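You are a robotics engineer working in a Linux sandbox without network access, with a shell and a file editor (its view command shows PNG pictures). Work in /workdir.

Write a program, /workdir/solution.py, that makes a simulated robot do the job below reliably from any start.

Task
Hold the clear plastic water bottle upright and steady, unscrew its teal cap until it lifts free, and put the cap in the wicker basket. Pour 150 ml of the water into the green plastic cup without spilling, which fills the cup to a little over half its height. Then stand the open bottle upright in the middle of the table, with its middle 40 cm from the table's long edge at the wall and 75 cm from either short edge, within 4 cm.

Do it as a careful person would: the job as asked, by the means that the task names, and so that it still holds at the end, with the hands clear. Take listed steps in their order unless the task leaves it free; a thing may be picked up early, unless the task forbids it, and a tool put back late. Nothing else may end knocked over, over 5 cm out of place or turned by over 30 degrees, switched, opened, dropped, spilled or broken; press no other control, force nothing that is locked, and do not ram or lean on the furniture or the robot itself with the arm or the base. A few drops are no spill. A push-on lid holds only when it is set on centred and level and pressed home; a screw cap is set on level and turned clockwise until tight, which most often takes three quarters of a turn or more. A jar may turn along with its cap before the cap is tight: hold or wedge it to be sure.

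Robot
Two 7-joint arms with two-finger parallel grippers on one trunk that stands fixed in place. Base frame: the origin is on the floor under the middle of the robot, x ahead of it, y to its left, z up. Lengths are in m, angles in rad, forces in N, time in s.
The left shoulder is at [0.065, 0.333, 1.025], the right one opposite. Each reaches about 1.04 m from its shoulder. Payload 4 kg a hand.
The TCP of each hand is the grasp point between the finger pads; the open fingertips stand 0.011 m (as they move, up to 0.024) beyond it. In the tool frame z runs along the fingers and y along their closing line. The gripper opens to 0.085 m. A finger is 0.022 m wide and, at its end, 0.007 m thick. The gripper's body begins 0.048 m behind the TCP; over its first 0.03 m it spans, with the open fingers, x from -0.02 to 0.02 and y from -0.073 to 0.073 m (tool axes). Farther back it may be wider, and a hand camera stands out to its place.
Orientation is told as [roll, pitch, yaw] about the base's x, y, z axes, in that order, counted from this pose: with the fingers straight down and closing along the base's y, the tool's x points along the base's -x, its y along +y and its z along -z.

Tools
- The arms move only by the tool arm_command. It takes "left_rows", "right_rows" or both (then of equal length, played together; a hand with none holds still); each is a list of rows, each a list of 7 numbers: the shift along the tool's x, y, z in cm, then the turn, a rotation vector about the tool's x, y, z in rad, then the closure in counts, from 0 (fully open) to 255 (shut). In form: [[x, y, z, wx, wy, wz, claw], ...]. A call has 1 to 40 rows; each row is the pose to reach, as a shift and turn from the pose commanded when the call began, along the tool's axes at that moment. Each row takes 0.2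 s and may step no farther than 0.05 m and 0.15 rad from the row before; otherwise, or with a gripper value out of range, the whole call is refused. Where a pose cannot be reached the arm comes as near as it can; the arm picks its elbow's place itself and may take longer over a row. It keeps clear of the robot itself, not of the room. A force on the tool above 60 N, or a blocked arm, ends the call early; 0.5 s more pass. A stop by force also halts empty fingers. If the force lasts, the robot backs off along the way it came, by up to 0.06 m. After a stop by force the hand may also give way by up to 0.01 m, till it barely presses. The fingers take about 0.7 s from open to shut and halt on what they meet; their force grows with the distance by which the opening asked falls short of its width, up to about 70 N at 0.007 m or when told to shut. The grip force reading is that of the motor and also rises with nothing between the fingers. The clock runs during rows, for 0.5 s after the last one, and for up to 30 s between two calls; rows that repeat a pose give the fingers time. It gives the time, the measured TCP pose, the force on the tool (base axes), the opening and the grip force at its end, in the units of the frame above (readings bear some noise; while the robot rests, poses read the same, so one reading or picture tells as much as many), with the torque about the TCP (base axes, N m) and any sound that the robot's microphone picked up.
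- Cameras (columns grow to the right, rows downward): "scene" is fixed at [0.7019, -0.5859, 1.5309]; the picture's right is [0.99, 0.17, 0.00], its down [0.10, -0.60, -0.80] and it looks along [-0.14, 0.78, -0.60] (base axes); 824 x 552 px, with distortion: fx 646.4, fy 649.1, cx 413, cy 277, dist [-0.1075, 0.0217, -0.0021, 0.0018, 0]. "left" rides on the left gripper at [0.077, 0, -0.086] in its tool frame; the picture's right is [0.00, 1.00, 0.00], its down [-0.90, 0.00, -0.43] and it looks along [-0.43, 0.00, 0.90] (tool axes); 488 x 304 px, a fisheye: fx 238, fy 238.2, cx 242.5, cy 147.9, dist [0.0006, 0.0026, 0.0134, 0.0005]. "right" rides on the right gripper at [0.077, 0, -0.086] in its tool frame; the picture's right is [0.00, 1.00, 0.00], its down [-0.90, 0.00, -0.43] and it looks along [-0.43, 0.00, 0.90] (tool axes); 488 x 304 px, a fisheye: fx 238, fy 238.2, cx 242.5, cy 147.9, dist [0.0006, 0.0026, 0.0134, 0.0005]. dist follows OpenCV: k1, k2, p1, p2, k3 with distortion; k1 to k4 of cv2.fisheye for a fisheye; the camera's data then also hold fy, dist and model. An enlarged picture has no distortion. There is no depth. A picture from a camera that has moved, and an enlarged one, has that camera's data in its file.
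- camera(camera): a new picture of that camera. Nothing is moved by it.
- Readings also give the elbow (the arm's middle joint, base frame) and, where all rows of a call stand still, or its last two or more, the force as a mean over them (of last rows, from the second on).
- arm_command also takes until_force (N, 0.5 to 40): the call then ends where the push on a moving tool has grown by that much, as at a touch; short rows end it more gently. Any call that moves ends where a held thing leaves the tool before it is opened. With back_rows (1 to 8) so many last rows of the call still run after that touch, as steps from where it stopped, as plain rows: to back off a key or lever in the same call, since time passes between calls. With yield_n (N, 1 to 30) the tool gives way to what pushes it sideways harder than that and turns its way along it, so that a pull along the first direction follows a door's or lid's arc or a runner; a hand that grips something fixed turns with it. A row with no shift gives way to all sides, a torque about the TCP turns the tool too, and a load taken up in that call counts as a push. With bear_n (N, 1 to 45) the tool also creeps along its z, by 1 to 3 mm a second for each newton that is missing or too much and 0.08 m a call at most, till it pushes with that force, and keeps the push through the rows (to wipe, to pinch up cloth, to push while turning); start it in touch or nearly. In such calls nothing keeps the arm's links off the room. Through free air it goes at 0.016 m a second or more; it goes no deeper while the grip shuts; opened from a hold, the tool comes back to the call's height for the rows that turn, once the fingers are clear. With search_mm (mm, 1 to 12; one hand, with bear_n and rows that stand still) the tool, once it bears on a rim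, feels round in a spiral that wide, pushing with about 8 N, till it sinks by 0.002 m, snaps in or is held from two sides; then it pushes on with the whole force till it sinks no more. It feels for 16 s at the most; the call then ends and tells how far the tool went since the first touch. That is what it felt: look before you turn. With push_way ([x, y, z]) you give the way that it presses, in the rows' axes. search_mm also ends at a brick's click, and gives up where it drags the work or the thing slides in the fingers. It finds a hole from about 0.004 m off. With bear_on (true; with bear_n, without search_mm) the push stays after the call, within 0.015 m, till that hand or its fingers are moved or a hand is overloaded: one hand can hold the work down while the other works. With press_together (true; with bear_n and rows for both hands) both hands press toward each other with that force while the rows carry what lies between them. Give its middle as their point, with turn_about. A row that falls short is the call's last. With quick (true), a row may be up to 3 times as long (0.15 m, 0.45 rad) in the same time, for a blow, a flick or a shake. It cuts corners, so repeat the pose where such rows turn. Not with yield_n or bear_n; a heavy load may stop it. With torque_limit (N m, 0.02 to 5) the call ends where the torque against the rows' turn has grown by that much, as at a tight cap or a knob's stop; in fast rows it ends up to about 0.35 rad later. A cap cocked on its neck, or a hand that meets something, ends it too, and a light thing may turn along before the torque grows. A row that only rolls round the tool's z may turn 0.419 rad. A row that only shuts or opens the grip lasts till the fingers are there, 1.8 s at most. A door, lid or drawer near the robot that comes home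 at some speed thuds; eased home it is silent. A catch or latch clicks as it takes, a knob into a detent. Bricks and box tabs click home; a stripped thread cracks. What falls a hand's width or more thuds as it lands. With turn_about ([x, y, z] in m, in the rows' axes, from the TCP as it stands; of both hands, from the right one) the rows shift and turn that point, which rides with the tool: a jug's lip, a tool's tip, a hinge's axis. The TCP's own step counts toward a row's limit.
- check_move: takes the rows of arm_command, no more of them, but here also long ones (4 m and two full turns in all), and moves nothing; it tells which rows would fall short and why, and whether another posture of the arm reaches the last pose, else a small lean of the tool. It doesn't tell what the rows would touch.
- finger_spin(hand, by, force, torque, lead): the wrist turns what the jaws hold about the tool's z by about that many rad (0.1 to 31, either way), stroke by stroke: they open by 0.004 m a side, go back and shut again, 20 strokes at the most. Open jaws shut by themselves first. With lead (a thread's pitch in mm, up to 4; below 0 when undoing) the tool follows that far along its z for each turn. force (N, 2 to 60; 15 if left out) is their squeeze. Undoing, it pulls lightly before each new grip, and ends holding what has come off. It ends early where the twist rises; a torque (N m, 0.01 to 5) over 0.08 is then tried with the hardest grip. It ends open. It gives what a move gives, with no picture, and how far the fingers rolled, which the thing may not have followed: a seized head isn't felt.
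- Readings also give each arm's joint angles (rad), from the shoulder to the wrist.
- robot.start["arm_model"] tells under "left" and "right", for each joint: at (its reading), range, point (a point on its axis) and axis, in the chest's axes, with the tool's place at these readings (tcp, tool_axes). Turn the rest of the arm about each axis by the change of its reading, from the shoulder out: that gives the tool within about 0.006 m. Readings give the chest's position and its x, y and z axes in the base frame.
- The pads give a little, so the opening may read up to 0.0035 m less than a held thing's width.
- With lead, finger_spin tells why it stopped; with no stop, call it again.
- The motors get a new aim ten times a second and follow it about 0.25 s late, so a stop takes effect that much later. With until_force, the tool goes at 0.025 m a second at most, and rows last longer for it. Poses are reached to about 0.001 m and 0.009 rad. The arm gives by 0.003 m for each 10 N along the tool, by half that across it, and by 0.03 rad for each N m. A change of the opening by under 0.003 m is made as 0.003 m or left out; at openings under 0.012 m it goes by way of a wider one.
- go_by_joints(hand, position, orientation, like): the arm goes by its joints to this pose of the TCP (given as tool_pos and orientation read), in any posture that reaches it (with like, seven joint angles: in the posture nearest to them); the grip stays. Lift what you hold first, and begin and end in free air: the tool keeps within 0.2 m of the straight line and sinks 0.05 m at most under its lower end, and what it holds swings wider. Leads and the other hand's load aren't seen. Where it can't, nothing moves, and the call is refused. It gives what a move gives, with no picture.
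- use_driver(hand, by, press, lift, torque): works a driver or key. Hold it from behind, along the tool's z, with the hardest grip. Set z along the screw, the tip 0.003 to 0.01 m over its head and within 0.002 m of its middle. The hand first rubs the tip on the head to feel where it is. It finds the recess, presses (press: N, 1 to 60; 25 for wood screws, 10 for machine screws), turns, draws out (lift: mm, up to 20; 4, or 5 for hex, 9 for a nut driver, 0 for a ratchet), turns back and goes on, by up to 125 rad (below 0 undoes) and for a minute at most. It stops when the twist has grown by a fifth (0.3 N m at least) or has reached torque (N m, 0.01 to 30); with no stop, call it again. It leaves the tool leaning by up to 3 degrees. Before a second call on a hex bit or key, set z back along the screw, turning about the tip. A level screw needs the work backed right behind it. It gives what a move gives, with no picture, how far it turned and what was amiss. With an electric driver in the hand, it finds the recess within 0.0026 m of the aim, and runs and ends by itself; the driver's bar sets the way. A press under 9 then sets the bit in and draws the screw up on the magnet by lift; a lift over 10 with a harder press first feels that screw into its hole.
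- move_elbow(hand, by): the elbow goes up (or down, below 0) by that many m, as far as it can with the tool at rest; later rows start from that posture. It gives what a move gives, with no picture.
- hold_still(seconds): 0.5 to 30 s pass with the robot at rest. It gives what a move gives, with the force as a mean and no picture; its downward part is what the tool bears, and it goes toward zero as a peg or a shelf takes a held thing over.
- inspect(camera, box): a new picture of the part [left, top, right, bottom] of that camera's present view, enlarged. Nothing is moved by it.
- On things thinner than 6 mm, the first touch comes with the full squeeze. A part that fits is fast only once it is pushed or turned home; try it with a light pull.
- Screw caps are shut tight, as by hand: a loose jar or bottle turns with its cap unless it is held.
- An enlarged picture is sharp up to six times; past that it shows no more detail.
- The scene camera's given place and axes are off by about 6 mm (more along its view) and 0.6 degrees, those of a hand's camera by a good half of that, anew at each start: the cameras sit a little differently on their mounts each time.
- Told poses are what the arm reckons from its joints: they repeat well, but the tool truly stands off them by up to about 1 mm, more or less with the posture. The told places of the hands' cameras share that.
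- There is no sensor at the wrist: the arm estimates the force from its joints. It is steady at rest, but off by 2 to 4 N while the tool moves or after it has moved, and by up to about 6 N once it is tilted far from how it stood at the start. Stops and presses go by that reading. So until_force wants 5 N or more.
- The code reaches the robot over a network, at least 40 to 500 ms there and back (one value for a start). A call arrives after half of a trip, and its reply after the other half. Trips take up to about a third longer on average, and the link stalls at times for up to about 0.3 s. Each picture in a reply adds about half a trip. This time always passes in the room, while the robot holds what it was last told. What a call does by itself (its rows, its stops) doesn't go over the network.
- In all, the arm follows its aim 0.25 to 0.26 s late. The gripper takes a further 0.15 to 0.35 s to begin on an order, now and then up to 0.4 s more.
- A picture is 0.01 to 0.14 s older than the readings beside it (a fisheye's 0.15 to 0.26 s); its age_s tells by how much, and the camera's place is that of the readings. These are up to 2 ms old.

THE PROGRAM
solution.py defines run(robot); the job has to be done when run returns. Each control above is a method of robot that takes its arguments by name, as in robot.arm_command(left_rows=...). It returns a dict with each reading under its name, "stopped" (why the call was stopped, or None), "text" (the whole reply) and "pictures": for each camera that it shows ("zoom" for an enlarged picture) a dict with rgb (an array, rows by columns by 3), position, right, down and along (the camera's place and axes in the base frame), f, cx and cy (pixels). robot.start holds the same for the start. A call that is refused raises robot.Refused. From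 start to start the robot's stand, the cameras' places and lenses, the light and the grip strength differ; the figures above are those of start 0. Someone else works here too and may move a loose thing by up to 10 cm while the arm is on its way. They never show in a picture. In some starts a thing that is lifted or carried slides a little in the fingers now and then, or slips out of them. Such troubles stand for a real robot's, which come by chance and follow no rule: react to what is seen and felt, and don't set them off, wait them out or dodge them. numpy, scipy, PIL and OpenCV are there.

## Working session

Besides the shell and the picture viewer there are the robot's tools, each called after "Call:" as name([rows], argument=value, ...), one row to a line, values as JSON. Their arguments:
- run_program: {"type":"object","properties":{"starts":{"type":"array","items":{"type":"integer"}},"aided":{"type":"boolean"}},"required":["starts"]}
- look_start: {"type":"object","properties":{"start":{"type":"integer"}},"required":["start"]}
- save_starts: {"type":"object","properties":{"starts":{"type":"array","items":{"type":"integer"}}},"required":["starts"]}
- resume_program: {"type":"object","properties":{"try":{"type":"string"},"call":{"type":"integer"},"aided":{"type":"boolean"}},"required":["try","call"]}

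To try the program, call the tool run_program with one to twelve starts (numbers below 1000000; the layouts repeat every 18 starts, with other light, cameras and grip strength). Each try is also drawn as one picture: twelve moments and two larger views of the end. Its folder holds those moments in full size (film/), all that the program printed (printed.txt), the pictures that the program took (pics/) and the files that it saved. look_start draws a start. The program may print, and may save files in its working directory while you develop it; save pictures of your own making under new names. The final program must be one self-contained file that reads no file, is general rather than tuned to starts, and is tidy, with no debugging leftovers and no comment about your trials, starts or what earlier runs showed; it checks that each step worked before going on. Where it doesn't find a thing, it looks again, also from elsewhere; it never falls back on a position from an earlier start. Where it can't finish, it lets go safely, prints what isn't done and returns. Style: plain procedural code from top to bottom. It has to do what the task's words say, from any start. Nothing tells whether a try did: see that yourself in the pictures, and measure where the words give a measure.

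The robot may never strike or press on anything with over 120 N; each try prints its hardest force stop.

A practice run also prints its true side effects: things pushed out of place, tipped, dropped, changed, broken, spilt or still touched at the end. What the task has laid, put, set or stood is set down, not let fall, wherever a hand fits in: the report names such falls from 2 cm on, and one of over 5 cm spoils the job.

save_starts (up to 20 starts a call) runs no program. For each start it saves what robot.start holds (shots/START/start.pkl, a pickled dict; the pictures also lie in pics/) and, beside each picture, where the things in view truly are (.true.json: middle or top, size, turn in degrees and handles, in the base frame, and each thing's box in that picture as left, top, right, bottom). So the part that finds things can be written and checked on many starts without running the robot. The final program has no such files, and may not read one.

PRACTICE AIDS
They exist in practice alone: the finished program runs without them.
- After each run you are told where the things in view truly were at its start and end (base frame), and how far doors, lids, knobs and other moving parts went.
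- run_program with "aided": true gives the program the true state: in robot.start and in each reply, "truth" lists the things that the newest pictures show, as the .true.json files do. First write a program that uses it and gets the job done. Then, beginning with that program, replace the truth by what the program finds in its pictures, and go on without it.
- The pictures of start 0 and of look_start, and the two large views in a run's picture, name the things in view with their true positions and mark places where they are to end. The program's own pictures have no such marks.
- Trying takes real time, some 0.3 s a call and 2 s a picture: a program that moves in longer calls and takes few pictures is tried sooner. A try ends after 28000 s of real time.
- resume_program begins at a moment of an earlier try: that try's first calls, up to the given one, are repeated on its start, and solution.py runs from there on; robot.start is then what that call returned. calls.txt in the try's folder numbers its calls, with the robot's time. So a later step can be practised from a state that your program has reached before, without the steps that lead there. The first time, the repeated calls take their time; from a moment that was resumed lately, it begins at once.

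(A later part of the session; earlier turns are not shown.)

```bash
cd /workdir; for s in 11 6; do echo == $s; awk '/PRELUDE DONE/{p=1} p' runs/063_start$s/log.txt | awk '/>> approach/{p=1} p' | grep -v "find_" | sed 's/q=\[[^]]*\]//; s/cap=\[[^]]*\]//' | cut -c1-220 | head -$((s==6?36:20)); done; grep -B6 -A6 "left the tool" runs/063_start9/log.txt | sed 's/q=\[[^]]*\]//' | cut -c1-260
```

```text
== 11
>> approach_bottle
  #24 64.3 arm r n=3 p=[0.5027, 0.0448, 1.118] c=0 w=0.0849 g=0.0 F=[-0.2, 1.0, -1.5] Mz=-0.32  B=[0.62, 0.07, 0.906] tilt=0 yaw=-90.0 inR=[-212.    5.  120.]   
  #25 66.1 arm r n=6 p=[0.5014, 0.0439, 0.9686] c=0 w=0.0849 g=0.0 F=[0.7, 0.7, -2.1] Mz=-0.06  B=[0.62, 0.07, 0.906] tilt=0 yaw=-90.0 inR=[-63.   6. 121.]   
  #27 fit_label -> (array([0.6159, 0.0696, 0.7919]), np.float32(0.044793066)) cpu=0.04
  #28 68.0 arm r n=4 p=[0.5485, 0.0517, 0.8917] c=0 w=0.0849 g=0.0 F=[-0.1, 1.9, -2.5] Mz=-0.36  B=[0.62, 0.07, 0.906] tilt=0 yaw=-90.0 inR=[14.  1. 74.]   
  #30 fit_label -> (array([0.6182, 0.0699, 0.7893]), np.float32(0.07006722)) cpu=0.04
  #31 69.5 arm r n=2 p=[0.5603, 0.0544, 0.8898] c=0 w=0.0849 g=0.0 F=[0.8, 2.1, -3.5] Mz=-0.49  B=[0.62, 0.07, 0.906] tilt=0 yaw=-90.0 inR=[16.  0. 62.]   
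  #32 71.3 arm r n=6 p=[0.6178, 0.0699, 0.8889] c=0 w=0.0849 g=0.0 F=[-0.6, 0.6, -2.0] Mz=-0.25  B=[0.62, 0.07, 0.906] tilt=0 yaw=-90.0 inR=[17.  0.  2.]   
  #33 fit_label -> (array([0.6177, 0.0699, 0.7903]), np.float32(0.06388499)) cpu=0.04
  #34 72.2 arm r n=1 p=[0.6177, 0.07, 0.8892] c=0 w=0.0849 g=0.1 F=[-0.5, 0.7, -2.2] Mz=-0.25  B=[0.62, 0.07, 0.906] tilt=0 yaw=-90.0 inR=[17.  1.  2.]   
  #35 74.5 arm r n=2 p=[0.6179, 0.0701, 0.8896] c=68 w=0.0627 g=0.1 F=[-0.08, 0.33, -1.83] Mz=-0.2  B=[0.621, 0.071, 0.906] tilt=0 yaw=-89.0 inR=[16. -0.  3.]  ['heard: crack'] stopped in row 2 (right hand): the held thi
  #36 75.5 arm r n=2 p=[0.6179, 0.0701, 0.8894] c=64 w=0.0627 g=0.1 F=[1.03, 0.79, -1.81] Mz=-0.26  B=[0.621, 0.071, 0.906] tilt=0 yaw=-89.0 inR=[17. -0.  3.]   
  #37 76.5 arm l n=2 p=[0.4197, 0.2002, 1.3261] c=0 w=0.0852 g=0.0 F=[2.28, -0.57, -0.52] Mz=0.47  B=[0.621, 0.071, 0.906] tilt=0 yaw=-89.0 inR=[17. -0.  3.]   
>> take_bottle
  #38 77.8 arm r n=2 p=[0.6179, 0.0701, 0.8895] c=0 w=0.0849 g=0.0 F=[1.02, 0.79, -1.86] Mz=-0.22  B=[0.621, 0.071, 0.906] tilt=0 yaw=-89.0 inR=[17. -0.  3.]   
  #39 fit_label -> (array([0.6243, 0.0725, 0.7845]), np.float32(0.051681165)) cpu=0.04
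  #40 79.0 arm r n=2 p=[0.6243, 0.0721, 0.8897] c=0 w=0.0849 g=0.1 F=[0.1, 0.2, -2.9] Mz=0.06  B=[0.621, 0.071, 0.906] tilt=0 yaw=-89.0 inR=[16.  0. -3.]   
  #41 80.4 arm r n=2 p=[0.6243, 0.0721, 0.8898] c=68 w=0.0627 g=0.0 F=[-0.15, 0.31, -2.94] Mz=0.04  B=[0.621, 0.071, 0.906] tilt=0 yaw=-89.0 inR=[16.  0. -3.]   
  #42 81.4 arm r n=2 p=[0.6243, 0.0721, 0.8898] c=64 w=0.0627 g=0.1 F=[-0.17, 0.3, -2.92] Mz=0.04  B=[0.621, 0.071, 0.906] tilt=0 yaw=-89.0 inR=[16.  0. -3.]   
  #43 82.4 arm l n=2 p=[0.4197, 0.2002, 1.3261] c=0 w=0.0852 g=0.1 F=[2.24, -0.61, -0.54] Mz=0.47  B=[0.621, 0.071, 0.906] tilt=0 yaw=-89.0 inR=[16.  0. -3.]   
== 6
>> approach_bottle
  #24 63.7 arm r n=7 p=[0.5493, 0.1575, 1.1153] c=0 w=0.0848 g=0.1 F=[0.8, 1.3, 0.4] Mz=-0.07  B=[0.67, 0.12, 0.906] tilt=0 yaw=-90.0 inR=[-210.    4.  125.]   
  #25 65.4 arm r n=6 p=[0.5488, 0.1563, 0.9663] c=0 w=0.0848 g=0.1 F=[1.6, 0.5, 1.5] Mz=0.02  B=[0.67, 0.12, 0.906] tilt=0 yaw=-90.0 inR=[-60.   4. 127.]   
  #27 fit_label -> (array([0.6649, 0.1223, 0.7916]), np.float32(0.05564705)) cpu=0.03
  #28 67.2 arm r n=4 p=[0.5977, 0.1397, 0.8922] c=0 w=0.0848 g=0.1 F=[0.9, 1.1, 0.7] Mz=0.01  B=[0.67, 0.12, 0.906] tilt=0 yaw=-90.0 inR=[14.  0. 75.]   
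  #30 fit_label -> (array([0.6675, 0.1202, 0.789 ]), np.float32(0.0826663)) cpu=0.03
  #31 68.6 arm r n=2 p=[0.6089, 0.1363, 0.8889] c=0 w=0.0848 g=0.2 F=[-0.4, 0.4, 0.9] Mz=0.01  B=[0.67, 0.12, 0.906] tilt=0 yaw=-90.0 inR=[17. -0. 63.]   
  #32 70.5 arm r n=7 p=[0.6672, 0.1198, 0.8887] c=0 w=0.0848 g=0.1 F=[-0.2, 1.2, 1.3] Mz=-0.19  B=[0.67, 0.12, 0.906] tilt=0 yaw=-90.0 inR=[17. -1.  3.]   
  #33 fit_label -> (array([0.6674, 0.1197, 0.7893]), np.float32(0.07145937)) cpu=0.04
  #34 71.4 arm r n=1 p=[0.6673, 0.1196, 0.8893] c=0 w=0.0848 g=0.1 F=[0.8, 1.3, 1.3] Mz=-0.21  B=[0.67, 0.12, 0.906] tilt=0 yaw=-90.0 inR=[17. -1.  2.]   
  #35 73.1 arm r n=2 p=[0.6673, 0.1199, 0.8897] c=68 w=0.0632 g=9.6 F=[0.46, 1.66, 1.45] Mz=-0.2  B=[0.67, 0.119, 0.907] tilt=0 yaw=-91.0 inR=[17.  0.  3.]   
  #36 74.1 arm r n=2 p=[0.6673, 0.1199, 0.8897] c=64 w=0.0632 g=9.2 F=[0.05, 2.01, 1.39] Mz=-0.18  B=[0.67, 0.119, 0.907] tilt=0 yaw=-91.0 inR=[17.  0.  3.]   
>> carry_bottle
  #37 76.8 arm r n=11 p=[0.6671, 0.1206, 1.0333] c=64 w=0.0632 g=9.1 F=[0.6, 0.9, -2.9] Mz=-0.2  B=[0.67, 0.12, 1.05] tilt=0 yaw=-91.0 inR=[17. -0.  3.]   
  #38 79.4 arm r n=10 p=[0.613, 0.1429, 1.0331] c=64 w=0.0632 g=8.7 F=[0.2, 1.8, -2.1] Mz=-0.2  B=[0.616, 0.143, 1.05] tilt=0 yaw=-61.0 inR=[17.  1.  3.]   
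>> set_bottle_down
  #39 81.5 arm r n=8 p=[0.6131, 0.1429, 0.9335] c=64 w=0.0632 g=9.1 F=[0.1, 1.3, -1.2] Mz=0.08  B=[0.616, 0.143, 0.951] tilt=1 yaw=-61.0 inR=[17.  1.  3.]   
  #40 86.0 arm r n=22 p=[0.6143, 0.1423, 0.8892] c=64 w=0.0632 g=9.0 F=[0.2, 0.8, -0.1] Mz=0.04  B=[0.617, 0.143, 0.907] tilt=0 yaw=-61.0 inR=[18. -0.  3.]   stopped in row 19 (right hand): the force on the tool changed 
  #41 fit_label -> (array([0.6163, 0.1426, 0.7886]), np.float32(0.057835057)) cpu=0.04
>> take_bottle
  #42 87.7 arm r n=2 p=[0.6135, 0.1431, 0.8892] c=0 w=0.0848 g=0.0 F=[0.24, 1.36, 0.7] Mz=0.02  B=[0.616, 0.142, 0.906] tilt=0 yaw=-61.0 inR=[17.  2.  2.]   
  #43 fit_label -> (array([0.6145, 0.1413, 0.7895]), np.float32(0.07432084)) cpu=0.05
  #44 88.5 arm r n=1 p=[0.6149, 0.141, 0.8895] c=0 w=0.0848 g=0.0 F=[0.6, 1.0, 2.0] Mz=0.01  B=[0.616, 0.142, 0.906] tilt=0 yaw=-61.0 inR=[16. -1.  1.]   
  #45 90.0 arm r n=2 p=[0.6146, 0.1414, 0.8899] c=68 w=0.0567 g=26.3 F=[0.75, 1.55, 2.58] Mz=0.11  B=[0.618, 0.142, 0.907] tilt=0 yaw=-61.0 inR=[17.  0.  3.]  ['heard: crack'] 
  #46 91.0 arm r n=2 p=[0.6144, 0.1411, 0.889] c=64 w=0.0637 g=0.0 F=[0.96, 1.15, 2.06] Mz=0.01  B=[0.617, 0.142, 0.906] tilt=0 yaw=-61.0 inR=[17. -0.  3.]   
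  #47 91.9 arm l n=2 p=[0.4201, 0.1998, 1.3267] c=0 w=0.0853 g=0.1 F=[0.01, -3.32, -1.97] Mz=0.39  B=[0.617, 0.142, 0.906] tilt=0 yaw=-61.0 inR=[17. -0.  3.]   
>> take_bottle
  #48 93.3 arm r n=2 p=[0.6144, 0.1411, 0.8893] c=0 w=0.0853 g=0.0 F=[1.36, 0.83, 1.91] Mz=0.01  B=[0.617, 0.142, 0.906] tilt=0 yaw=-61.0 inR=[17. -0.  3.]   
  #49 fit_label -> (array([0.6204, 0.1429, 0.7848]), np.float32(0.058493696)) cpu=0.04
  #50 94.1 arm r n=1 p=[0.6205, 0.1426, 0.8884] c=0 w=0.0853 g=0.1 F=[-0.3, 1.1, 2.3] Mz=0.03  B=[0.617, 0.142, 0.906] tilt=0 yaw=-61.0 inR=[18. -0. -4.]   
  #51 95.5 arm r n=2 p=[0.6205, 0.1426, 0.8883] c=68 w=0.0624 g=0.1 F=[-0.34, 1.05, 2.23] Mz=0.03  B=[0.617, 0.142, 0.906] tilt=0 yaw=-61.0 inR=[18. -0. -4.]   
  #52 96.4 arm r n=2 p=[0.6205, 0.1427, 0.8884] c=64 w=0.0624 g=0.0 F=[-0.35, 1.03, 2.24] Mz=0.03  B=[0.617, 0.142, 0.906] tilt=0 yaw=-61.0 inR=[18. -0. -4.]   
  #53 97.4 arm l n=2 p=[0.4201, 0.1998, 1.3266] c=0 w=0.0853 g=0.1 F=[0.0, -3.3, -1.93] Mz=0.38  B=[0.617, 0.142, 0.906] tilt=0 yaw=-61.0 inR=[18. -0. -4.]   
>> take_bottle
  #54 98.9 arm r n=2 p=[0.6205, 0.1426, 0.8884] c=0 w=0.0853 g=0.1 F=[-0.36, 1.03, 2.24] Mz=0.04  B=[0.617, 0.142, 0.906] tilt=0 yaw=-61.0 inR=[18. -0. -4.]   
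  #55 fit_label -> (array([0.6203, 0.1426, 0.7847]), np.float32(0.05109349)) cpu=0.04
  #63 142.8 arm l n=3 p=[0.5905, 0.0932, 1.0793] c=255 w=0.0325 g=61.7 F=[0.5, 1.7, -0.6] Mz=-0.07  B=[0.589, 0.093, 0.907] tilt=0 yaw=-58.0 inR=[18. -1.  2.] cap=[0.59, 0.093, 1.063]  
  #64 144.6 arm l n=5 p=[0.5907, 0.0927, 1.0791] c=255 w=0.0325 g=61.8 F=[0.5, 0.7, -1.0] Mz=0.14  B=[0.589, 0.093, 0.906] tilt=0 yaw=-58.0 inR=[17. -1.  2.] cap=[0.59, 0.093, 1.063]  
  #65 146.7 arm l n=5 p=[0.5901, 0.0932, 1.0789] c=255 w=0.0325 g=61.8 F=[0.7, 0.4, -0.9] Mz=-0.04  B=[0.589, 0.093, 0.906] tilt=0 yaw=-58.0 inR=[17. -1.  2.] cap=[0.59, 0.093, 1.063]  
  #66 149.7 arm l n=11 p=[0.4874, 0.3519, 1.0813] c=255 w=0.0325 g=62.2 F=[0.0, 0.5, -0.1] Mz=-0.05  B=[0.589, 0.092, 0.906] tilt=0 yaw=-58.0 inR=[17.  0.  2.] cap=[0.488, 0.352, 1.065]  
  #67 151.9 arm l n=6 p=[0.5628, 0.3517, 0.9629] c=255 w=0.0325 g=61.3 F=[0.2, 0.8, -1.0] Mz=0.1  B=[0.589, 0.092, 0.906] tilt=0 yaw=-58.0 inR=[17.  0.  2.] cap=[0.563, 0.352, 0.947]  
  #68 find_basket -> [0.5977 0.3523 0.7888 0.    ] cpu=0.16
  #69 155.5 arm l n=40 p=[0.5631, 0.3517, 0.9289] c=255 w=0.0 g=31.8 F=[0.1, 0.7, -0.1] Mz=0.07  B=[0.589, 0.092, 0.906] tilt=0 yaw=-58.0 inR=[17.  0.  2.] cap=[0.565, 0.368, 0.806] ['heard: thud'] stopped in row 12 (left hand): the held thing left the tool; t
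>> stow_cap
  #70 157.5 arm l n=2 p=[0.5628, 0.3517, 0.9287] c=0 w=0.0852 g=0.1 F=[0.18, 0.7, 0.09] Mz=0.07  B=[0.589, 0.092, 0.906] tilt=0 yaw=-58.0 inR=[17.  0.  2.] cap=[0.565, 0.368, 0.806]  
  #71 160.0 arm l n=8 p=[0.5629, 0.3519, 1.1187] c=0 w=0.0852 g=0.3 F=[0.7, 1.3, -1.0] Mz=0.1  B=[0.589, 0.092, 0.906] tilt=0 yaw=-58.0 inR=[17.  0.  2.] cap=[0.565, 0.368, 0.806]  
  #72 163.3 go_ l n=0 p=[0.4197, 0.1998, 1.3263] c=0 w=0.0852 g=0.0 F=[0.4, 2.1, -2.4] Mz=-0.28  B=[0.589, 0.093, 0.906] tilt=0 yaw=-58.0 inR=[17. -1.  2.] cap=[0.565, 0.368, 0.806]  
  #74 find_cup -> [ 0.6444 -0.0327  0.7932] cpu=0.02
  #74 find_basket -> [0.5977 0.3523 0.7888 0.    ] cpu=0.17
```

```bash
cd /workdir; for f in dev/x1[3-7].py; do echo "#### $f"; cat $f | head -50; done; ls runs | sed 's/_start.*//' | uniq -c | tail -32 | tr '\n' ' '
```

```text
#### dev/x13.py

def run(robot):
    T = {t['name']: t for t in robot.start['truth']}
    b = np.array(T['water bottle']['centre']); b[2] = 0.79
    state.update(claw={'left': 0, 'right': 0}, mount={}, table=np.array([0.85, 0.1, 0.79]), reading=robot.start)
    along = heading(0.28); axes = frame(along, UP)
    left_hand_over_table(robot)
    move(robot, 'left', tool_pose('left')[0] + [0, 0.1, 0.05], within=0.2)
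    change_posture(robot, 'right', [0.49, 0.0, 0.79 + 0.37], frame(heading(0.2), UP), like=[0.6, 0.4, -0.4, 2.4, -0.6, -1.4, 0.3])
    move(robot, 'right', b - 0.09 * along + 0.3 * UP, axes)
    move(robot, 'right', b - 0.09 * along + 0.1 * UP, axes)
    move(robot, 'right', b + 0.1 * UP, axes, step=0.015)
    def bottle():
        return [x for x in state['reading']['truth'] if x['name'] == 'water bottle'][0]
    def st():
        r = state['reading']
        return f"w={r['right_gripper_width'] * 1000 - 60:.1f}/{r['right_gripper_force']:.0f} Fz={r.get('left_mean force', r['left_ft_force'])[2]:.0f} Mz={r['left_moment'][2]:.2f} z={r['left_tool_pos'][2]:.4f} yaw={bottle()['yaw']}" + (' CRACK' if 'crack' in r['text'] else '') + (' S:' + r['stopped'][:50] if r['stopped'] else '')
    def cmd(rows, **k):
        state['reading'] = robot.arm_command(left_rows=[[*r, state['claw']['left']] for r in rows], **k)
    move(robot, 'left', b + 0.3 * UP, within=0.03)
    roll(robot, 'left', 1.5)
    for c, ease, press, way in PLAN:
        t = bottle(); flat = (t['yaw'] + 106 - 2) % 30 + 2
        foot = np.r_[t['centre'][:2], 0.79]
        move(robot, 'right', foot + 0.1 * UP, frame(heading(np.radians(flat)), UP), step=0.015)
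        if c:
            grip(robot, 'right', c); s = st(); grip(robot, 'right', ease)
            print('grip', c, s, '| eased', st())
        t = bottle(); foot = np.r_[t['centre'][:2], 0.79]
        a = frame(-UP, tool_pose('left')[1][:, 0])
        grip(robot, 'left', 100)
        move(robot, 'left', foot + 0.266 * UP, a, step=0.02)
        move(robot, 'left', foot + 0.246 * UP, a, step=0.005)
        grip(robot, 'left', 255); print('  cap', st())
        if press:
            cmd([[0] * 6] * 8, bear_n=press); print('  press', press, st())
        for i in range(4):
            cmd([[0, 0, 0, 0, 0, way * x] for x in (0.03, 0.06, 0.09, 0.12)], **({'bear_n': press} if press else {})); print('   turn', st())
            if abs(state['reading']['left_moment'][2]) > 1.3: break
        grip(robot, 'left', 100); print('  open', st())
        move(robot, 'left', foot + 0.266 * UP, a, step=0.02, within=0.03)
        grip(robot, 'right', 0)
#### dev/x14.py

def run(robot):
    T = {t['name']: t for t in robot.start['truth']}
    b = np.array(T['water bottle']['centre']); b[2] = 0.79
    state.update(claw={'left': 0, 'right': 0}, mount={}, table=np.array([0.85, 0.1, 0.79]), reading=robot.start)
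    along = heading(0.28); axes = frame(along, UP)
    move(robot, 'left', tool_pose('left')[0] + [0, 0.2, 0.05], within=0.2)
    change_posture(robot, 'right', [0.49, 0.0, 0.79 + 0.37], frame(heading(0.2), UP), like=[0.6, 0.4, -0.4, 2.4, -0.6, -1.4, 0.3])
    move(robot, 'right', b - 0.09 * along + 0.3 * UP, axes)
    move(robot, 'right', b - 0.09 * along + 0.1 * UP, axes)
    move(robot, 'right', b + 0.1 * UP, axes, step=0.015)
    def go(c):
        cs = c if isinstance(c, list) else [c, c]
        state['claw']['right'] = cs[-1]
        w = 0.11 if isinstance(c, list) else 0
        r = state['reading'] = robot.arm_command(right_rows=[[w * ((i + 1) % 2), 0, 0, 0, 0, 0, k] for i, k in enumerate(cs)])
        return r['right_gripper_width'] * 1000 - 60, r['right_gripper_force'], ('CRACK' if 'crack' in r['text'] else '') + ('S' if r['stopped'] else '')
    def bottle():
        return [x for x in state['reading']['truth'] if x['name'] == 'water bottle'][0]
    res = {i: [] for i in range(len(PLAN))}
    def report():
        for i, v in res.items():
            if v:
                print(PLAN[i], ' '.join(f'{w:.1f}/{f:.0f}' for w, f in v))
    for i, seq in enumerate(PLAN):
        for n in range(N):
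            t = bottle(); flat = (t['yaw'] + 106 - 2) % 30 + 2
            p, a = tool_pose('right')
            if apart(np.array(t['centre']), p) > 0.0015 or abs(np.degrees(np.arctan2(a[1, 2], a[0, 2])) - flat) > 1.2:
                move(robot, 'right', np.r_[t['centre'][:2], 0.89], frame(heading(np.radians(flat)), UP), step=0.015)
            o = [go(c) for c in seq]
            o2 = go(OPEN)
            if any(x[2] for x in o) or 'CRACK' in o2[2] or not 1 < o[-1][1] < 15:
                print('ANOMALY', n, seq, [f'{x[0]:.1f}/{x[1]:.0f}{x[2]}' for x in o], o2[2], t['centre'], t['yaw'], bottle()['centre'], bottle()['yaw'])
                if any('CRACK' in x[2] for x in o + [o2]) or go(66)[1] < 2:
                    return report()
                go(OPEN)
            else:
                res[i].append(o[-1][:2])
    report()
#### dev/x15.py

def run(robot):
    def go(c, n=2):
        r = robot.arm_command(right_rows=[[0, 0, 0, 0, 0, 0, c]] * n)
        t = state.get('t', 0); state['t'] = r['time_s']
        return f"{r['right_gripper_width'] * 1000 - 85.2 + c / 3:+.1f}/{r['right_gripper_force']:.0f}[{r['time_s'] - t:.1f}]"
    for c in CS:
        out = []
        for i in range(N):
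            go(0); out.append(go(c))
        print(c, ' '.join(out))
#### dev/x16.py

def run(robot):
    T = {t['name']: t for t in robot.start['truth']}
    b = np.array(T['water bottle']['centre']); b[2] = 0.79
    state.update(claw={'left': 0, 'right': 0}, mount={}, table=np.array([0.85, 0.1, 0.79]), reading=robot.start)
    along = heading(0.28); axes = frame(along, UP)
    left_hand_over_table(robot)
    move(robot, 'left', tool_pose('left')[0] + [0, 0.1, 0.05], within=0.2)
    change_posture(robot, 'right', [0.49, 0.0, 0.79 + 0.37], frame(heading(0.2), UP), like=[0.6, 0.4, -0.4, 2.4, -0.6, -1.4, 0.3])
    move(robot, 'right', b - 0.09 * along + 0.3 * UP, axes)
    move(robot, 'right', b - 0.09 * along + 0.1 * UP, axes)
    move(robot, 'right', b + 0.1 * UP, axes, step=0.015)
    def bottle():
        return [x for x in state['reading']['truth'] if x['name'] == 'water bottle'][0]
    def flag():
        r = state['reading']
        return ('CRACK' if 'crack' in r['text'] else '') + ('S' if r['stopped'] else '')
    def st():
        r = state['reading']; p, R = tool_pose('right')
        return f"{r['right_gripper_width'] * 1000 - 60:.1f}/{r['right_gripper_force']:.0f}" + flag()
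    def inr():
        p, R = tool_pose('right'); t = bottle()
        return f"{st()} {np.round(1000 * R.T @ (np.array(t['centre']) - p)).astype(int).tolist()} t{t['tilt']}"
    def cmd(rows, hand='left', **k):
        state['reading'] = robot.arm_command(**{hand + '_rows': [[*r, state['claw'][hand]] for r in rows]}, **k)
    grip(robot, 'right', 68); o = [st()]
    if EASE: grip(robot, 'right', EASE); o.append(st())
    print('grip', o)
    o = []
    for i in range(1):
        cmd([[x, 0, 0, 0, 0, 0] for x in np.linspace(1, 20, 10)], 'right'); o.append(inr())
        cmd([[0, 0, 0, 0, 0, -x] for x in np.linspace(0.07, 1.65, 24)], 'right'); o.append(inr())
        cmd([[0, 0, 0, 0, 0, x] for x in np.linspace(0.07, 1.65, 24)], 'right')
        cmd([[-x, 0, 0, 0, 0, 0] for x in np.linspace(1, 20, 10)], 'right'); o.append(inr())
    print(' | '.join(o))
    move(robot, 'right', np.array([0.6, 0.12, 0.915]), step=0.02, within=0.1)
    move(robot, 'right', np.array([0.6, 0.12, 0.889]), step=0.01)
    foot = np.r_[bottle()['centre'][:2], 0.79]
    move(robot, 'left', foot + 0.3 * UP, within=0.03)
    roll(robot, 'left', -2)
    a = frame(-UP, tool_pose('left')[1][:, 0])
    grip(robot, 'left', 100)
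    move(robot, 'left', foot + 0.266 * UP, a, step=0.02)
    move(robot, 'left', foot + 0.246 * UP, a, step=0.005)
    grip(robot, 'left', 255); m0 = reading('left', 'moment')[2]
    o = []
    for i in range(22):
        cmd([[0, 0, 0, 0, 0, x] for x in (0.04, 0.08, 0.12, 0.16)]); o.append(f"{st()}:{reading('left', 'moment')[2] - m0:.2f}")
    print(' '.join(o), bottle()['yaw'])
    o = []
#### dev/x17.py

def run(robot):
    T = {t['name']: t for t in robot.start['truth']}
    b = np.array(T['water bottle']['centre']); b[2] = 0.79
    state.update(claw={'left': 0, 'right': 0}, mount={}, table=np.array([0.85, 0.1, 0.79]), reading=robot.start)
    along = heading(0.28); axes = frame(along, UP)
    rng = np.random.default_rng(int(robot.start['right_tool_pos'][0] * 1e4))
    move(robot, 'left', tool_pose('left')[0] + [0, 0.2, 0.05], within=0.2)
    change_posture(robot, 'right', [0.49, 0.0, 0.79 + 0.37], frame(heading(0.2), UP), like=[0.6, 0.4, -0.4, 2.4, -0.6, -1.4, 0.3])
    move(robot, 'right', b - 0.09 * along + 0.3 * UP, axes)
    move(robot, 'right', b - 0.09 * along + 0.1 * UP, axes)
    move(robot, 'right', b + 0.1 * UP, axes, step=0.015)
    def go(c):
        cs = c if isinstance(c, list) else [c, c]
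        state['claw']['right'] = cs[-1]
        r = state['reading'] = robot.arm_command(right_rows=[[0, 0, 0, 0, 0, 0, k] for i, k in enumerate(cs)])
        return r['right_gripper_width'] * 1000 - 60, r['right_gripper_force'], ('CRACK' if 'crack' in r['text'] else '') + ('S' if r['stopped'] else '')
    def bottle():
        return [x for x in state['reading']['truth'] if x['name'] == 'water bottle'][0]
    res = []
    for n in range(N):
        t = bottle(); flat = (t['yaw'] + 106 - 2) % 30 + 2
        dy, ds = rng.uniform(-1, 1) * YAW, rng.uniform(-1, 1) * SIDE
        move(robot, 'right', np.r_[t['centre'][:2], 0.89] + ds / 1000 * np.cross(UP, along), frame(heading(np.radians(flat + dy)), UP), step=0.015)
        o = [go(c) for c in SEQ]
        o2 = go(0)
        if any(x[2] for x in o) or 'CRACK' in o2[2] or not 4.5 < o[-1][1] < 17:
            print('ANOMALY', n, f'yaw {dy:.1f} side {ds:.1f}', [f'{x[0]:.1f}/{x[1]:.0f}{x[2]}' for x in o], o2[2])
            if any('CRACK' in x[2] for x in o + [o2]) or go(68)[1] < 3: break
            go(0)
        else:
            res.append((dy, o[-1][1]))
    print(len(res), ' '.join(f'{d:.1f}:{f:.0f}' for d, f in sorted(res)))
      5 032       4 033       2 034       3 035       2 036       4 037       4 038       4 039      12 040       3 041       6 042       3 043       2 044       3 045       3 046       2 047      10 048       2 049       6 050       5 051       8 052      10 053       8 054       4 055       8 056       4 057       6 058       3 059      12 060       8 061      12 062      12 063 
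```

```bash
cd /workdir; for r in 036 037 038 039 040 041 042 043 044; do for d in runs/${r}_start*; do echo "== $d $(grep -hE '^(PLAN|N|OPEN|CS|SEQ|YAW|SIDE|EASE)[ ,]' $d/solution.py | tr '\n' ' ' | cut -c1-160)"; cut -c1-330 $d/printed.txt | head -7; done; done 2>/dev/null | head -170
```

```text
== runs/036_start18 
[68, 68] 0 2.4[1.5]>2.4[1.1] 2.4[1.8]>2.4[1.1] 2.4[1.7]>2.4[1.2] 2.4[1.9]>2.4[1.2]
[74, 74] 0 0.1[1.8]>0.1[1.1] 0.1[1.7]>0.1[1.1] 0.1[1.7]>0.1[1.1] 0.1[1.5]>0.1[1.1]
[74, 68] 0 3.2[2.1]>3.2[1.1] 3.2[2.0]>3.2[1.2] 3.2[2.3]>3.2[1.1] 3.2[2.0]>3.2[1.1]
[74, 68] 0.4 2.0[1.6]>2.0[1.2] 2.0[1.6]>2.0[1.2] 2.0[1.6]>2.0[1.1] 2.0[1.6]>2.0[1.1]
[74, 74, 68] 0 3.2[2.5]>3.2[1.1] 3.2[2.2]>3.2[1.2] 3.2[2.2]>3.2[1.1] 3.2[2.4]>3.2[1.1]
[74, 74, 68] 0.6 2.4[1.8]>2.4[1.1] 2.8[1.8]>2.8[1.1] 2.8[1.8]>2.8[1.1] 2.4[1.8]>2.4[1.1]
[74, 74, 74, 68] 0.8 2.4[2.1]>2.4[1.1] 2.8[2.0]>2.8[1.2] 0.8[1.5]>0.8[1.2] 0.8[1.5]>0.8[1.2]
== runs/036_start2 
[68, 68] 0 2.3[1.3]>2.3[1.0] 2.0[1.5]>2.0[1.0] 2.0[1.5]>2.0[1.0] 2.0[1.3]>2.0[1.0]
[74, 74] 0 0.1[1.5]>0.1[1.0] 0.1[1.5]>0.1[1.0] 0.1[1.3]>0.1[1.0] 0.1[1.5]>0.1[1.0]
[74, 68] 0 3.2[1.8]>3.2[1.0] 3.2[2.0]>3.2[1.0] 3.2[2.1]>3.2[1.0] 3.2[2.1]>3.2[1.0]
[74, 68] 0.4 2.0[1.5]>2.0[1.0] 2.0[1.5]>2.0[1.0] 2.0[1.5]>2.0[1.0] 2.0[1.5]>2.0[1.0]
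[74, 74, 68] 0 3.2[2.1]>3.2[1.0] 3.2[2.3]>3.2[1.0] 3.2[2.3]>3.2[1.0] 3.2[2.1]>3.2[1.0]
[74, 74, 68] 0.6 2.0[1.7]>2.0[1.0] 2.3[1.7]>2.3[1.0] 2.0[1.7]>2.0[1.0] 2.3[1.7]>2.3[1.0]
[74, 74, 74, 68] 0.8 3.2[2.0]>3.2[1.0] 2.3[1.9]>2.3[1.0] 3.2[2.1]>3.2[1.0] 3.2[2.2]>3.2[1.0]
== runs/037_start12 
a 3.2/12>3.2/11 3.7/10>3.7/9 3.2/11>3.2/12 3.7/9>3.7/8 3.2/10>3.2/11 3.7/9>3.7/9 3.2/10>3.2/11 3.7/7>3.7/7 3.2/10>3.2/11 3.2/9>3.2/8 3.2/11>3.2/10 2.9/14>2.9/14
== runs/037_start13 
a 2.8/11>2.8/11 2.8/10>2.8/10 2.8/10>2.8/11 2.8/11>2.8/11 3.2/9>3.2/9 3.6/8>3.6/8 3.2/11>3.2/11 3.2/11>3.2/11 3.2/9>3.2/8 2.8/11>2.8/11 2.0/17>2.0/16 3.6/9>3.6/9
== runs/037_start18 
a 2.8/12>2.8/11 3.2/10>3.2/10 3.2/9>3.2/9 2.8/12>2.8/12 2.8/11>2.8/11 2.8/11>2.8/11 2.8/11>2.8/11 2.8/11>2.8/11 2.8/11>2.8/11 2.8/11>2.8/11 2.8/12>2.8/12 1.6/3>1.6/2
== runs/037_start2 
a 2.9/11>2.9/12 2.9/11>2.9/10 2.9/11>2.9/11 2.9/11>2.9/11 2.9/11>2.9/11 2.9/11>2.9/11 3.2/9>3.2/8 2.9/12>2.9/12 2.9/11>2.9/11 2.9/11>2.9/12 2.9/11>2.9/11 2.9/11>2.9/12
== runs/038_start12 
[74, 72, 70, 68] 0.2 [2.6] 3.7/6 2.9/0CRACK
== runs/038_start13 
[74, 72, 70, 68] 0.2 [2.0] 2.4/14 2.4/14 2.4/13 2.4/14 2.4/14 2.4/14
[73, 73, 70, 68] 0.2 [2.6] 2.0/9 1.2/14 2.0/0CRACK
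== runs/038_start18 
[74, 72, 70, 68] 0.2 [2.1] 2.4/16 2.4/15 2.4/15 2.4/15 1.6/21 2.4/14
[73, 73, 70, 68] 0.2 [4.1] 2.8/0CRACK
== runs/038_start2 
[74, 72, 70, 68] 0.2 [2.0] 2.3/15 2.3/15 2.3/15 2.9/10 2.3/14 2.3/15
[73, 73, 70, 68] 0.2 [2.3] 1.7/19 1.7/18 2.0/16 2.9/0CRACK
== runs/039_start12 
[74, 72, 70, 68] 0.6 [2.2] 3.2/11 3.7/9 3.2/12 3.7/8 3.2/10 2.4/14
[73, 73, 68] 0.45 [2.2] 3.7/7 2.1/0CRACK
== runs/039_start13 
[74, 72, 70, 68] 0.6 [2.0] 2.8/11 2.8/9 2.8/10 2.8/10 3.6/8 2.8/10
[73, 73, 68] 0.45 [1.8] 3.6/6 3.6/7 3.6/7 9.6/2 3.6/7 3.6/7
[73, 73, 70, 68] 0.6 [2.2] 2.8/10 3.6/7 2.8/10 2.8/1CRACK
== runs/039_start18 
[74, 72, 70, 68] 0.6 [1.5] 3.2/12 3.6/9 3.6/8 2.8/11 2.8/11 2.8/10
[73, 73, 68] 0.45 [1.8] 3.2/8 3.2/8 1.6/10 2.0/8 3.2/4 3.2/3
[73, 73, 70, 68] 0.6 [1.6] 2.4/8 2.4/8 2.4/8 3.6/3 2.4/8 2.4/8
[74, 74, 71, 68] 0.6 [2.0] 2.4/8 2.0/10 2.8/6 2.8/6 2.8/5 2.4/7
[76, 74, 71, 68] 0.6 [1.5] 2.8/7 2.8/5 2.8/6 2.4/8 2.8/5 2.4/8
[73, 73, 73, 68] 0.6 [2.2] 2.8/4 2.4/0CRACK
== runs/039_start2 
[74, 72, 70, 68] 0.6 [1.3] 2.9/12 2.9/11 2.9/11 2.9/11 2.9/11 2.9/11
[73, 73, 68] 0.45 [1.8] 3.5/7 2.3/0CRACK
== runs/040_start0 
[74, 72, 70, 68] 0.6 [1.5] 3.7/8 3.7/9 4.7/8 2.7/11 2.7/10 2.7/11 3.4/11 2.7/11 2.7/10 10.0/2 3.4/9 3.4/10 3.4/9 3.4/9
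== runs/040_start1 
[74, 72, 70, 68] 0.6 [1.5] 5.5/0 2.9/3 2.2/5 2.2/4 2.5/2 3.3/1 2.5/2 2.2/4 2.5/3 2.9/2 2.2/4 2.5/3 2.9/2 2.9/2
== runs/040_start10 
Traceback (most recent call last):
  File "solution.py", line 860, in run
    change_posture(robot, 'right', [0.49, 0.0, 0.79 + 0.37], frame(heading(0.2), UP), like=[0.6, 0.4, -0.4, 2.4, -0.6, -1.4, 0.3])
== runs/040_start11 
[74, 72, 70, 68] 0.6 [1.4] 3.6/9 3.3/10 3.3/10 3.3/10 3.3/8 3.6/7 3.3/10 3.6/7 3.6/7 3.3/10 3.3/8 3.3/10 3.3/8 2.7/9
== runs/040_start14 
[74, 72, 70, 68] 0.6 [2.7] 3.3/11 3.3/10 3.3/9 3.3/8 -2.0/0CRACK
== runs/040_start3 
[74, 72, 70, 68] 0.6 [1.6] 0.0/0 2.8/3 2.4/5 2.4/6 2.4/5 2.8/3 2.4/5 2.0/5 2.8/3 2.8/3 2.8/3 3.2/2 2.0/5 2.4/4
== runs/040_start4 
[74, 72, 70, 68] 0.6 [1.4] 3.3/11 3.7/8 3.7/8 3.3/10 3.3/10 3.3/10 3.7/7 2.6/11 3.3/10 3.3/10 3.3/10 3.3/9 3.7/7 3.3/10
== runs/040_start5 
[74, 72, 70, 68] 0.6 [1.3] 4.1/7 3.2/12 2.9/10 3.5/7 2.9/11 2.9/10 2.9/10 2.9/10 3.2/7 2.9/10 2.9/10 2.9/10 2.9/10 2.9/11
== runs/040_start6 
[74, 72, 70, 68] 0.6 [2.4] 2.1/0CRACK
== runs/040_start7 
[74, 72, 70, 68] 0.6 [1.4] 2.9/11 2.9/11 3.2/11 3.2/10 3.2/8 3.2/9 3.2/9 3.2/8 3.2/8 3.2/8 2.9/10 2.9/10 3.7/6 2.9/11
== runs/040_start8 
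[74, 72, 70, 68] 0.6 [2.3] 3.2/10 3.2/9 3.6/8 3.2/9 3.2/8 3.2/10 3.2/9 3.2/10 3.6/8 3.2/10 3.2/9 3.6/7 3.2/10 3.2/9
== runs/040_start9 
[74, 72, 70, 68] 0.6 [1.6] 1.2/34 1.5/1 1.5/1 1.5/1 1.5/1 1.5/1 1.5/1 1.5/1 1.5/1 1.5/1 1.5/1 1.5/2 1.5/1 1.5/2
== runs/041_start13 
t=15.2 85.2/0
time_s: 16.6
left_tool_pos: [0.3488, 0.1414, 1.1937]
left_orientation: [0.0, 0.0, 0.0]
left_ft_force: [0.0, -1.2, -0.4]
left_moment: [0.14, 0.1, 0.05]
left_gripper_width: 0.0852
== runs/041_start2 
t=15.6 85.3/0
time_s: 17.6
left_tool_pos: [0.4184, 0.1895, 1.1344]
left_orientation: [0.002, 0.002, 0.0]
left_ft_force: [-0.5, -0.4, 0.5]
left_moment: [0.22, -0.08, 0.03]
left_gripper_width: 0.0853
== runs/041_start4 
t=14.8 85.1/0
time_s: 16.0
left_tool_pos: [0.3977, 0.231, 1.1341]
left_orientation: [0.002, -0.003, 0.004]
left_ft_force: [-0.4, 1.0, -0.7]
left_moment: [-0.28, -0.08, -0.01]
left_gripper_width: 0.0851
== runs/042_start1 
0:3.6/8(+1) 3:3.6/7(+2) -3:4.0/8(+1) 6:4.0/9(+1) -6:3.3/2S(+0) 9:2.9/0CRACKS(+1)
== runs/042_start13 
0:3.6/8(+2) 3:3.6/8(+2) -3:3.2/0CRACKS(+0)
== runs/042_start18 
0:3.6/8(+1) 3:3.6/8(+2) -3:3.6/9(+0) 6:4.0/10(+1) -6:4.0/11(+0) 9:4.0/12(+2) -9:3.6/16(+0) 12:2.8/0CRACKS(+1)
== runs/042_start3 
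0:3.6/7(+1) 3:3.6/7(+1) -3:4.0/9(+1) 6:4.0/10(+1) -6:4.0/10(+1) 9:2.0/0CRACKS(+0)
== runs/042_start6 
0:3.7/8(+1) 3:3.7/6(+2) -3:4.0/8(+1) 6:4.0/9(+1) -6:3.7/14(+0) 9:4.5/10(+2) -9:4.5/12(+1) 12:4.5/13(+2) -12:4.5/13(+1) 15:4.5/13(+1) 15:4.8/13(+0) 15:4.5/13(+2) 6:4.0/9(+2) 9:4.5/11(+2) 12:4.5/13(+1) 0:3.7/8(+1)
== runs/042_start9 
0:3.6/8(+1) 3:3.6/7(+3) -3:3.9/9(+0) 6:3.9/9(+2) -6:3.9/13(+1) 9:4.4/11(+2) -9:4.4/12(+0) 12:4.4/12(+1) -12:4.4/13(+2) 15:4.8/13(+1) 15:4.4/13(+2) 15:4.4/13(+1) 6:3.9/9(+2) 9:3.9/13(+1) 12:3.9/15(+2) 0:2.7/9(+1)
== runs/043_start12 
44 10.5: 10.5/1[1.6]>10.5/0 10.5/1[1.5]>10.5/1 10.5/1[1.6]>10.5/1 10.5/0[1.6]>10.5/1
46 9.9: 10.5/1[1.6]>10.5/0 10.5/1[1.6]>10.5/1 10.5/0[1.6]>10.5/1 10.5/1[1.6]>10.5/0
47 9.5: 10.5/5[1.6]>10.5/5 10.5/1[1.7]>10.5/1 10.5/5[1.5]>10.5/4 10.5/2[1.6]>10.5/2
48 9.2: 10.5/5[1.7]>10.5/5 10.5/6[1.6]>10.5/6 10.5/4[1.5]>10.5/4 10.5/6[1.7]>10.5/6
49 8.9: 10.5/64[1.6]>18.8/0 10.5/50[1.6]>10.5/7 10.5/55[1.5]>10.5/35 10.5/51[1.7]>10.5/64
50 8.5: 10.5/17[1.5]>10.5/17 10.5/18[1.6]>10.5/18 10.5/16[1.5]>10.5/16 10.5/17[1.7]>10.5/16
51 8.2: 10.5/17[1.5]>10.5/18 10.5/17[1.5]>10.5/17 10.5/17[1.5]>10.5/17 10.5/18[1.6]>10.5/17
== runs/043_start15 
Traceback (most recent call last):
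  File "solution.py", line 863, in run
    move(robot, 'right', b - 0.07 * along + Z * UP, axes, within=0.1)
== runs/043_start18 
44 10.5: 10.9/2[1.4]>10.9/1 10.9/2[1.4]>10.9/1 10.9/1[1.4]>10.9/2 10.9/2[1.5]>10.9/2
46 9.9: 10.9/2[1.4]>10.9/2 10.9/1[1.5]>10.9/2 10.9/1[1.5]>10.9/2 10.9/2[1.5]>10.9/1
47 9.5: 10.9/6[1.5]>10.9/6 10.5/2[1.5]>10.5/2 10.5/6[1.4]>10.5/5 10.5/2[1.4]>10.5/2
48 9.2: 10.5/6[1.4]>10.5/6 10.5/7[1.4]>10.5/7 10.5/7[1.5]>10.5/7 10.5/8[1.4]>10.5/7
49 8.9: 10.5/18[1.4]>10.5/19 10.5/18[1.4]>10.5/19 10.5/18[1.4]>10.5/18 10.5/18[1.5]>10.5/18
50 8.5: 10.5/20[1.5]>10.5/21 10.5/20[1.5]>10.5/20 10.5/20[1.4]>10.5/20 10.5/20[1.4]>10.5/21
51 8.2: 10.5/20[1.4]>10.5/20 10.5/19[1.4]>10.5/20 10.5/18[1.4]>10.5/17 10.5/19[1.5]>10.5/19
== runs/044_start18 
56 6.4,6.4 [74] 0.5,0.5[1.4] 0.5,0.5[1.4]
56 6.4,6.4 [74, 62] 4.4,4.7[1.7] 4.0,4.0[1.7]
56 6.0,6.0 [74, 68] 2.0,2.0[1.7] 2.0,2.0[1.7]
56 6.0,7.2 [74, 74, 62] 4.0,5.3[1.8] 4.4,4.0[1.8]
56 6.4,6.0 [74, 74, 68] 3.2,3.2[2.1] 3.2,2.8[2.0]
56 6.4,6.4 [74, 74, 74, 68] 3.2,3.2[2.2] 3.2,3.2[2.0]
56 6.4,6.0 [74, 50] 8.8,8.0[1.8] 8.0,8.8>8.4,8.8[1.7]
== runs/044_start2 
56 6.3,6.3 [74] 0.5,0.5[1.2] 0.5,0.5[1.3]
56 6.3,6.3 [74, 62] 4.5,4.5[1.5] 4.5,3.9[1.6]
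56 6.0,6.0 [74, 68] 2.0,2.0[1.4] 2.0,2.0[1.5]
56 6.7,6.7 [74, 74, 62] 4.8,4.8[1.7] 4.8,4.8[1.7]
56 6.7,6.7 [74, 74, 68] 0.8,0.8[1.1] 0.8,0.8[1.2]
56 6.7,6.7 [74, 74, 74, 68] 0.8,0.8[1.4] 0.8,0.8[1.3]
56 6.3,6.3 [74, 50] 8.5,8.8[1.6] 7.9,7.9[1.4]
```

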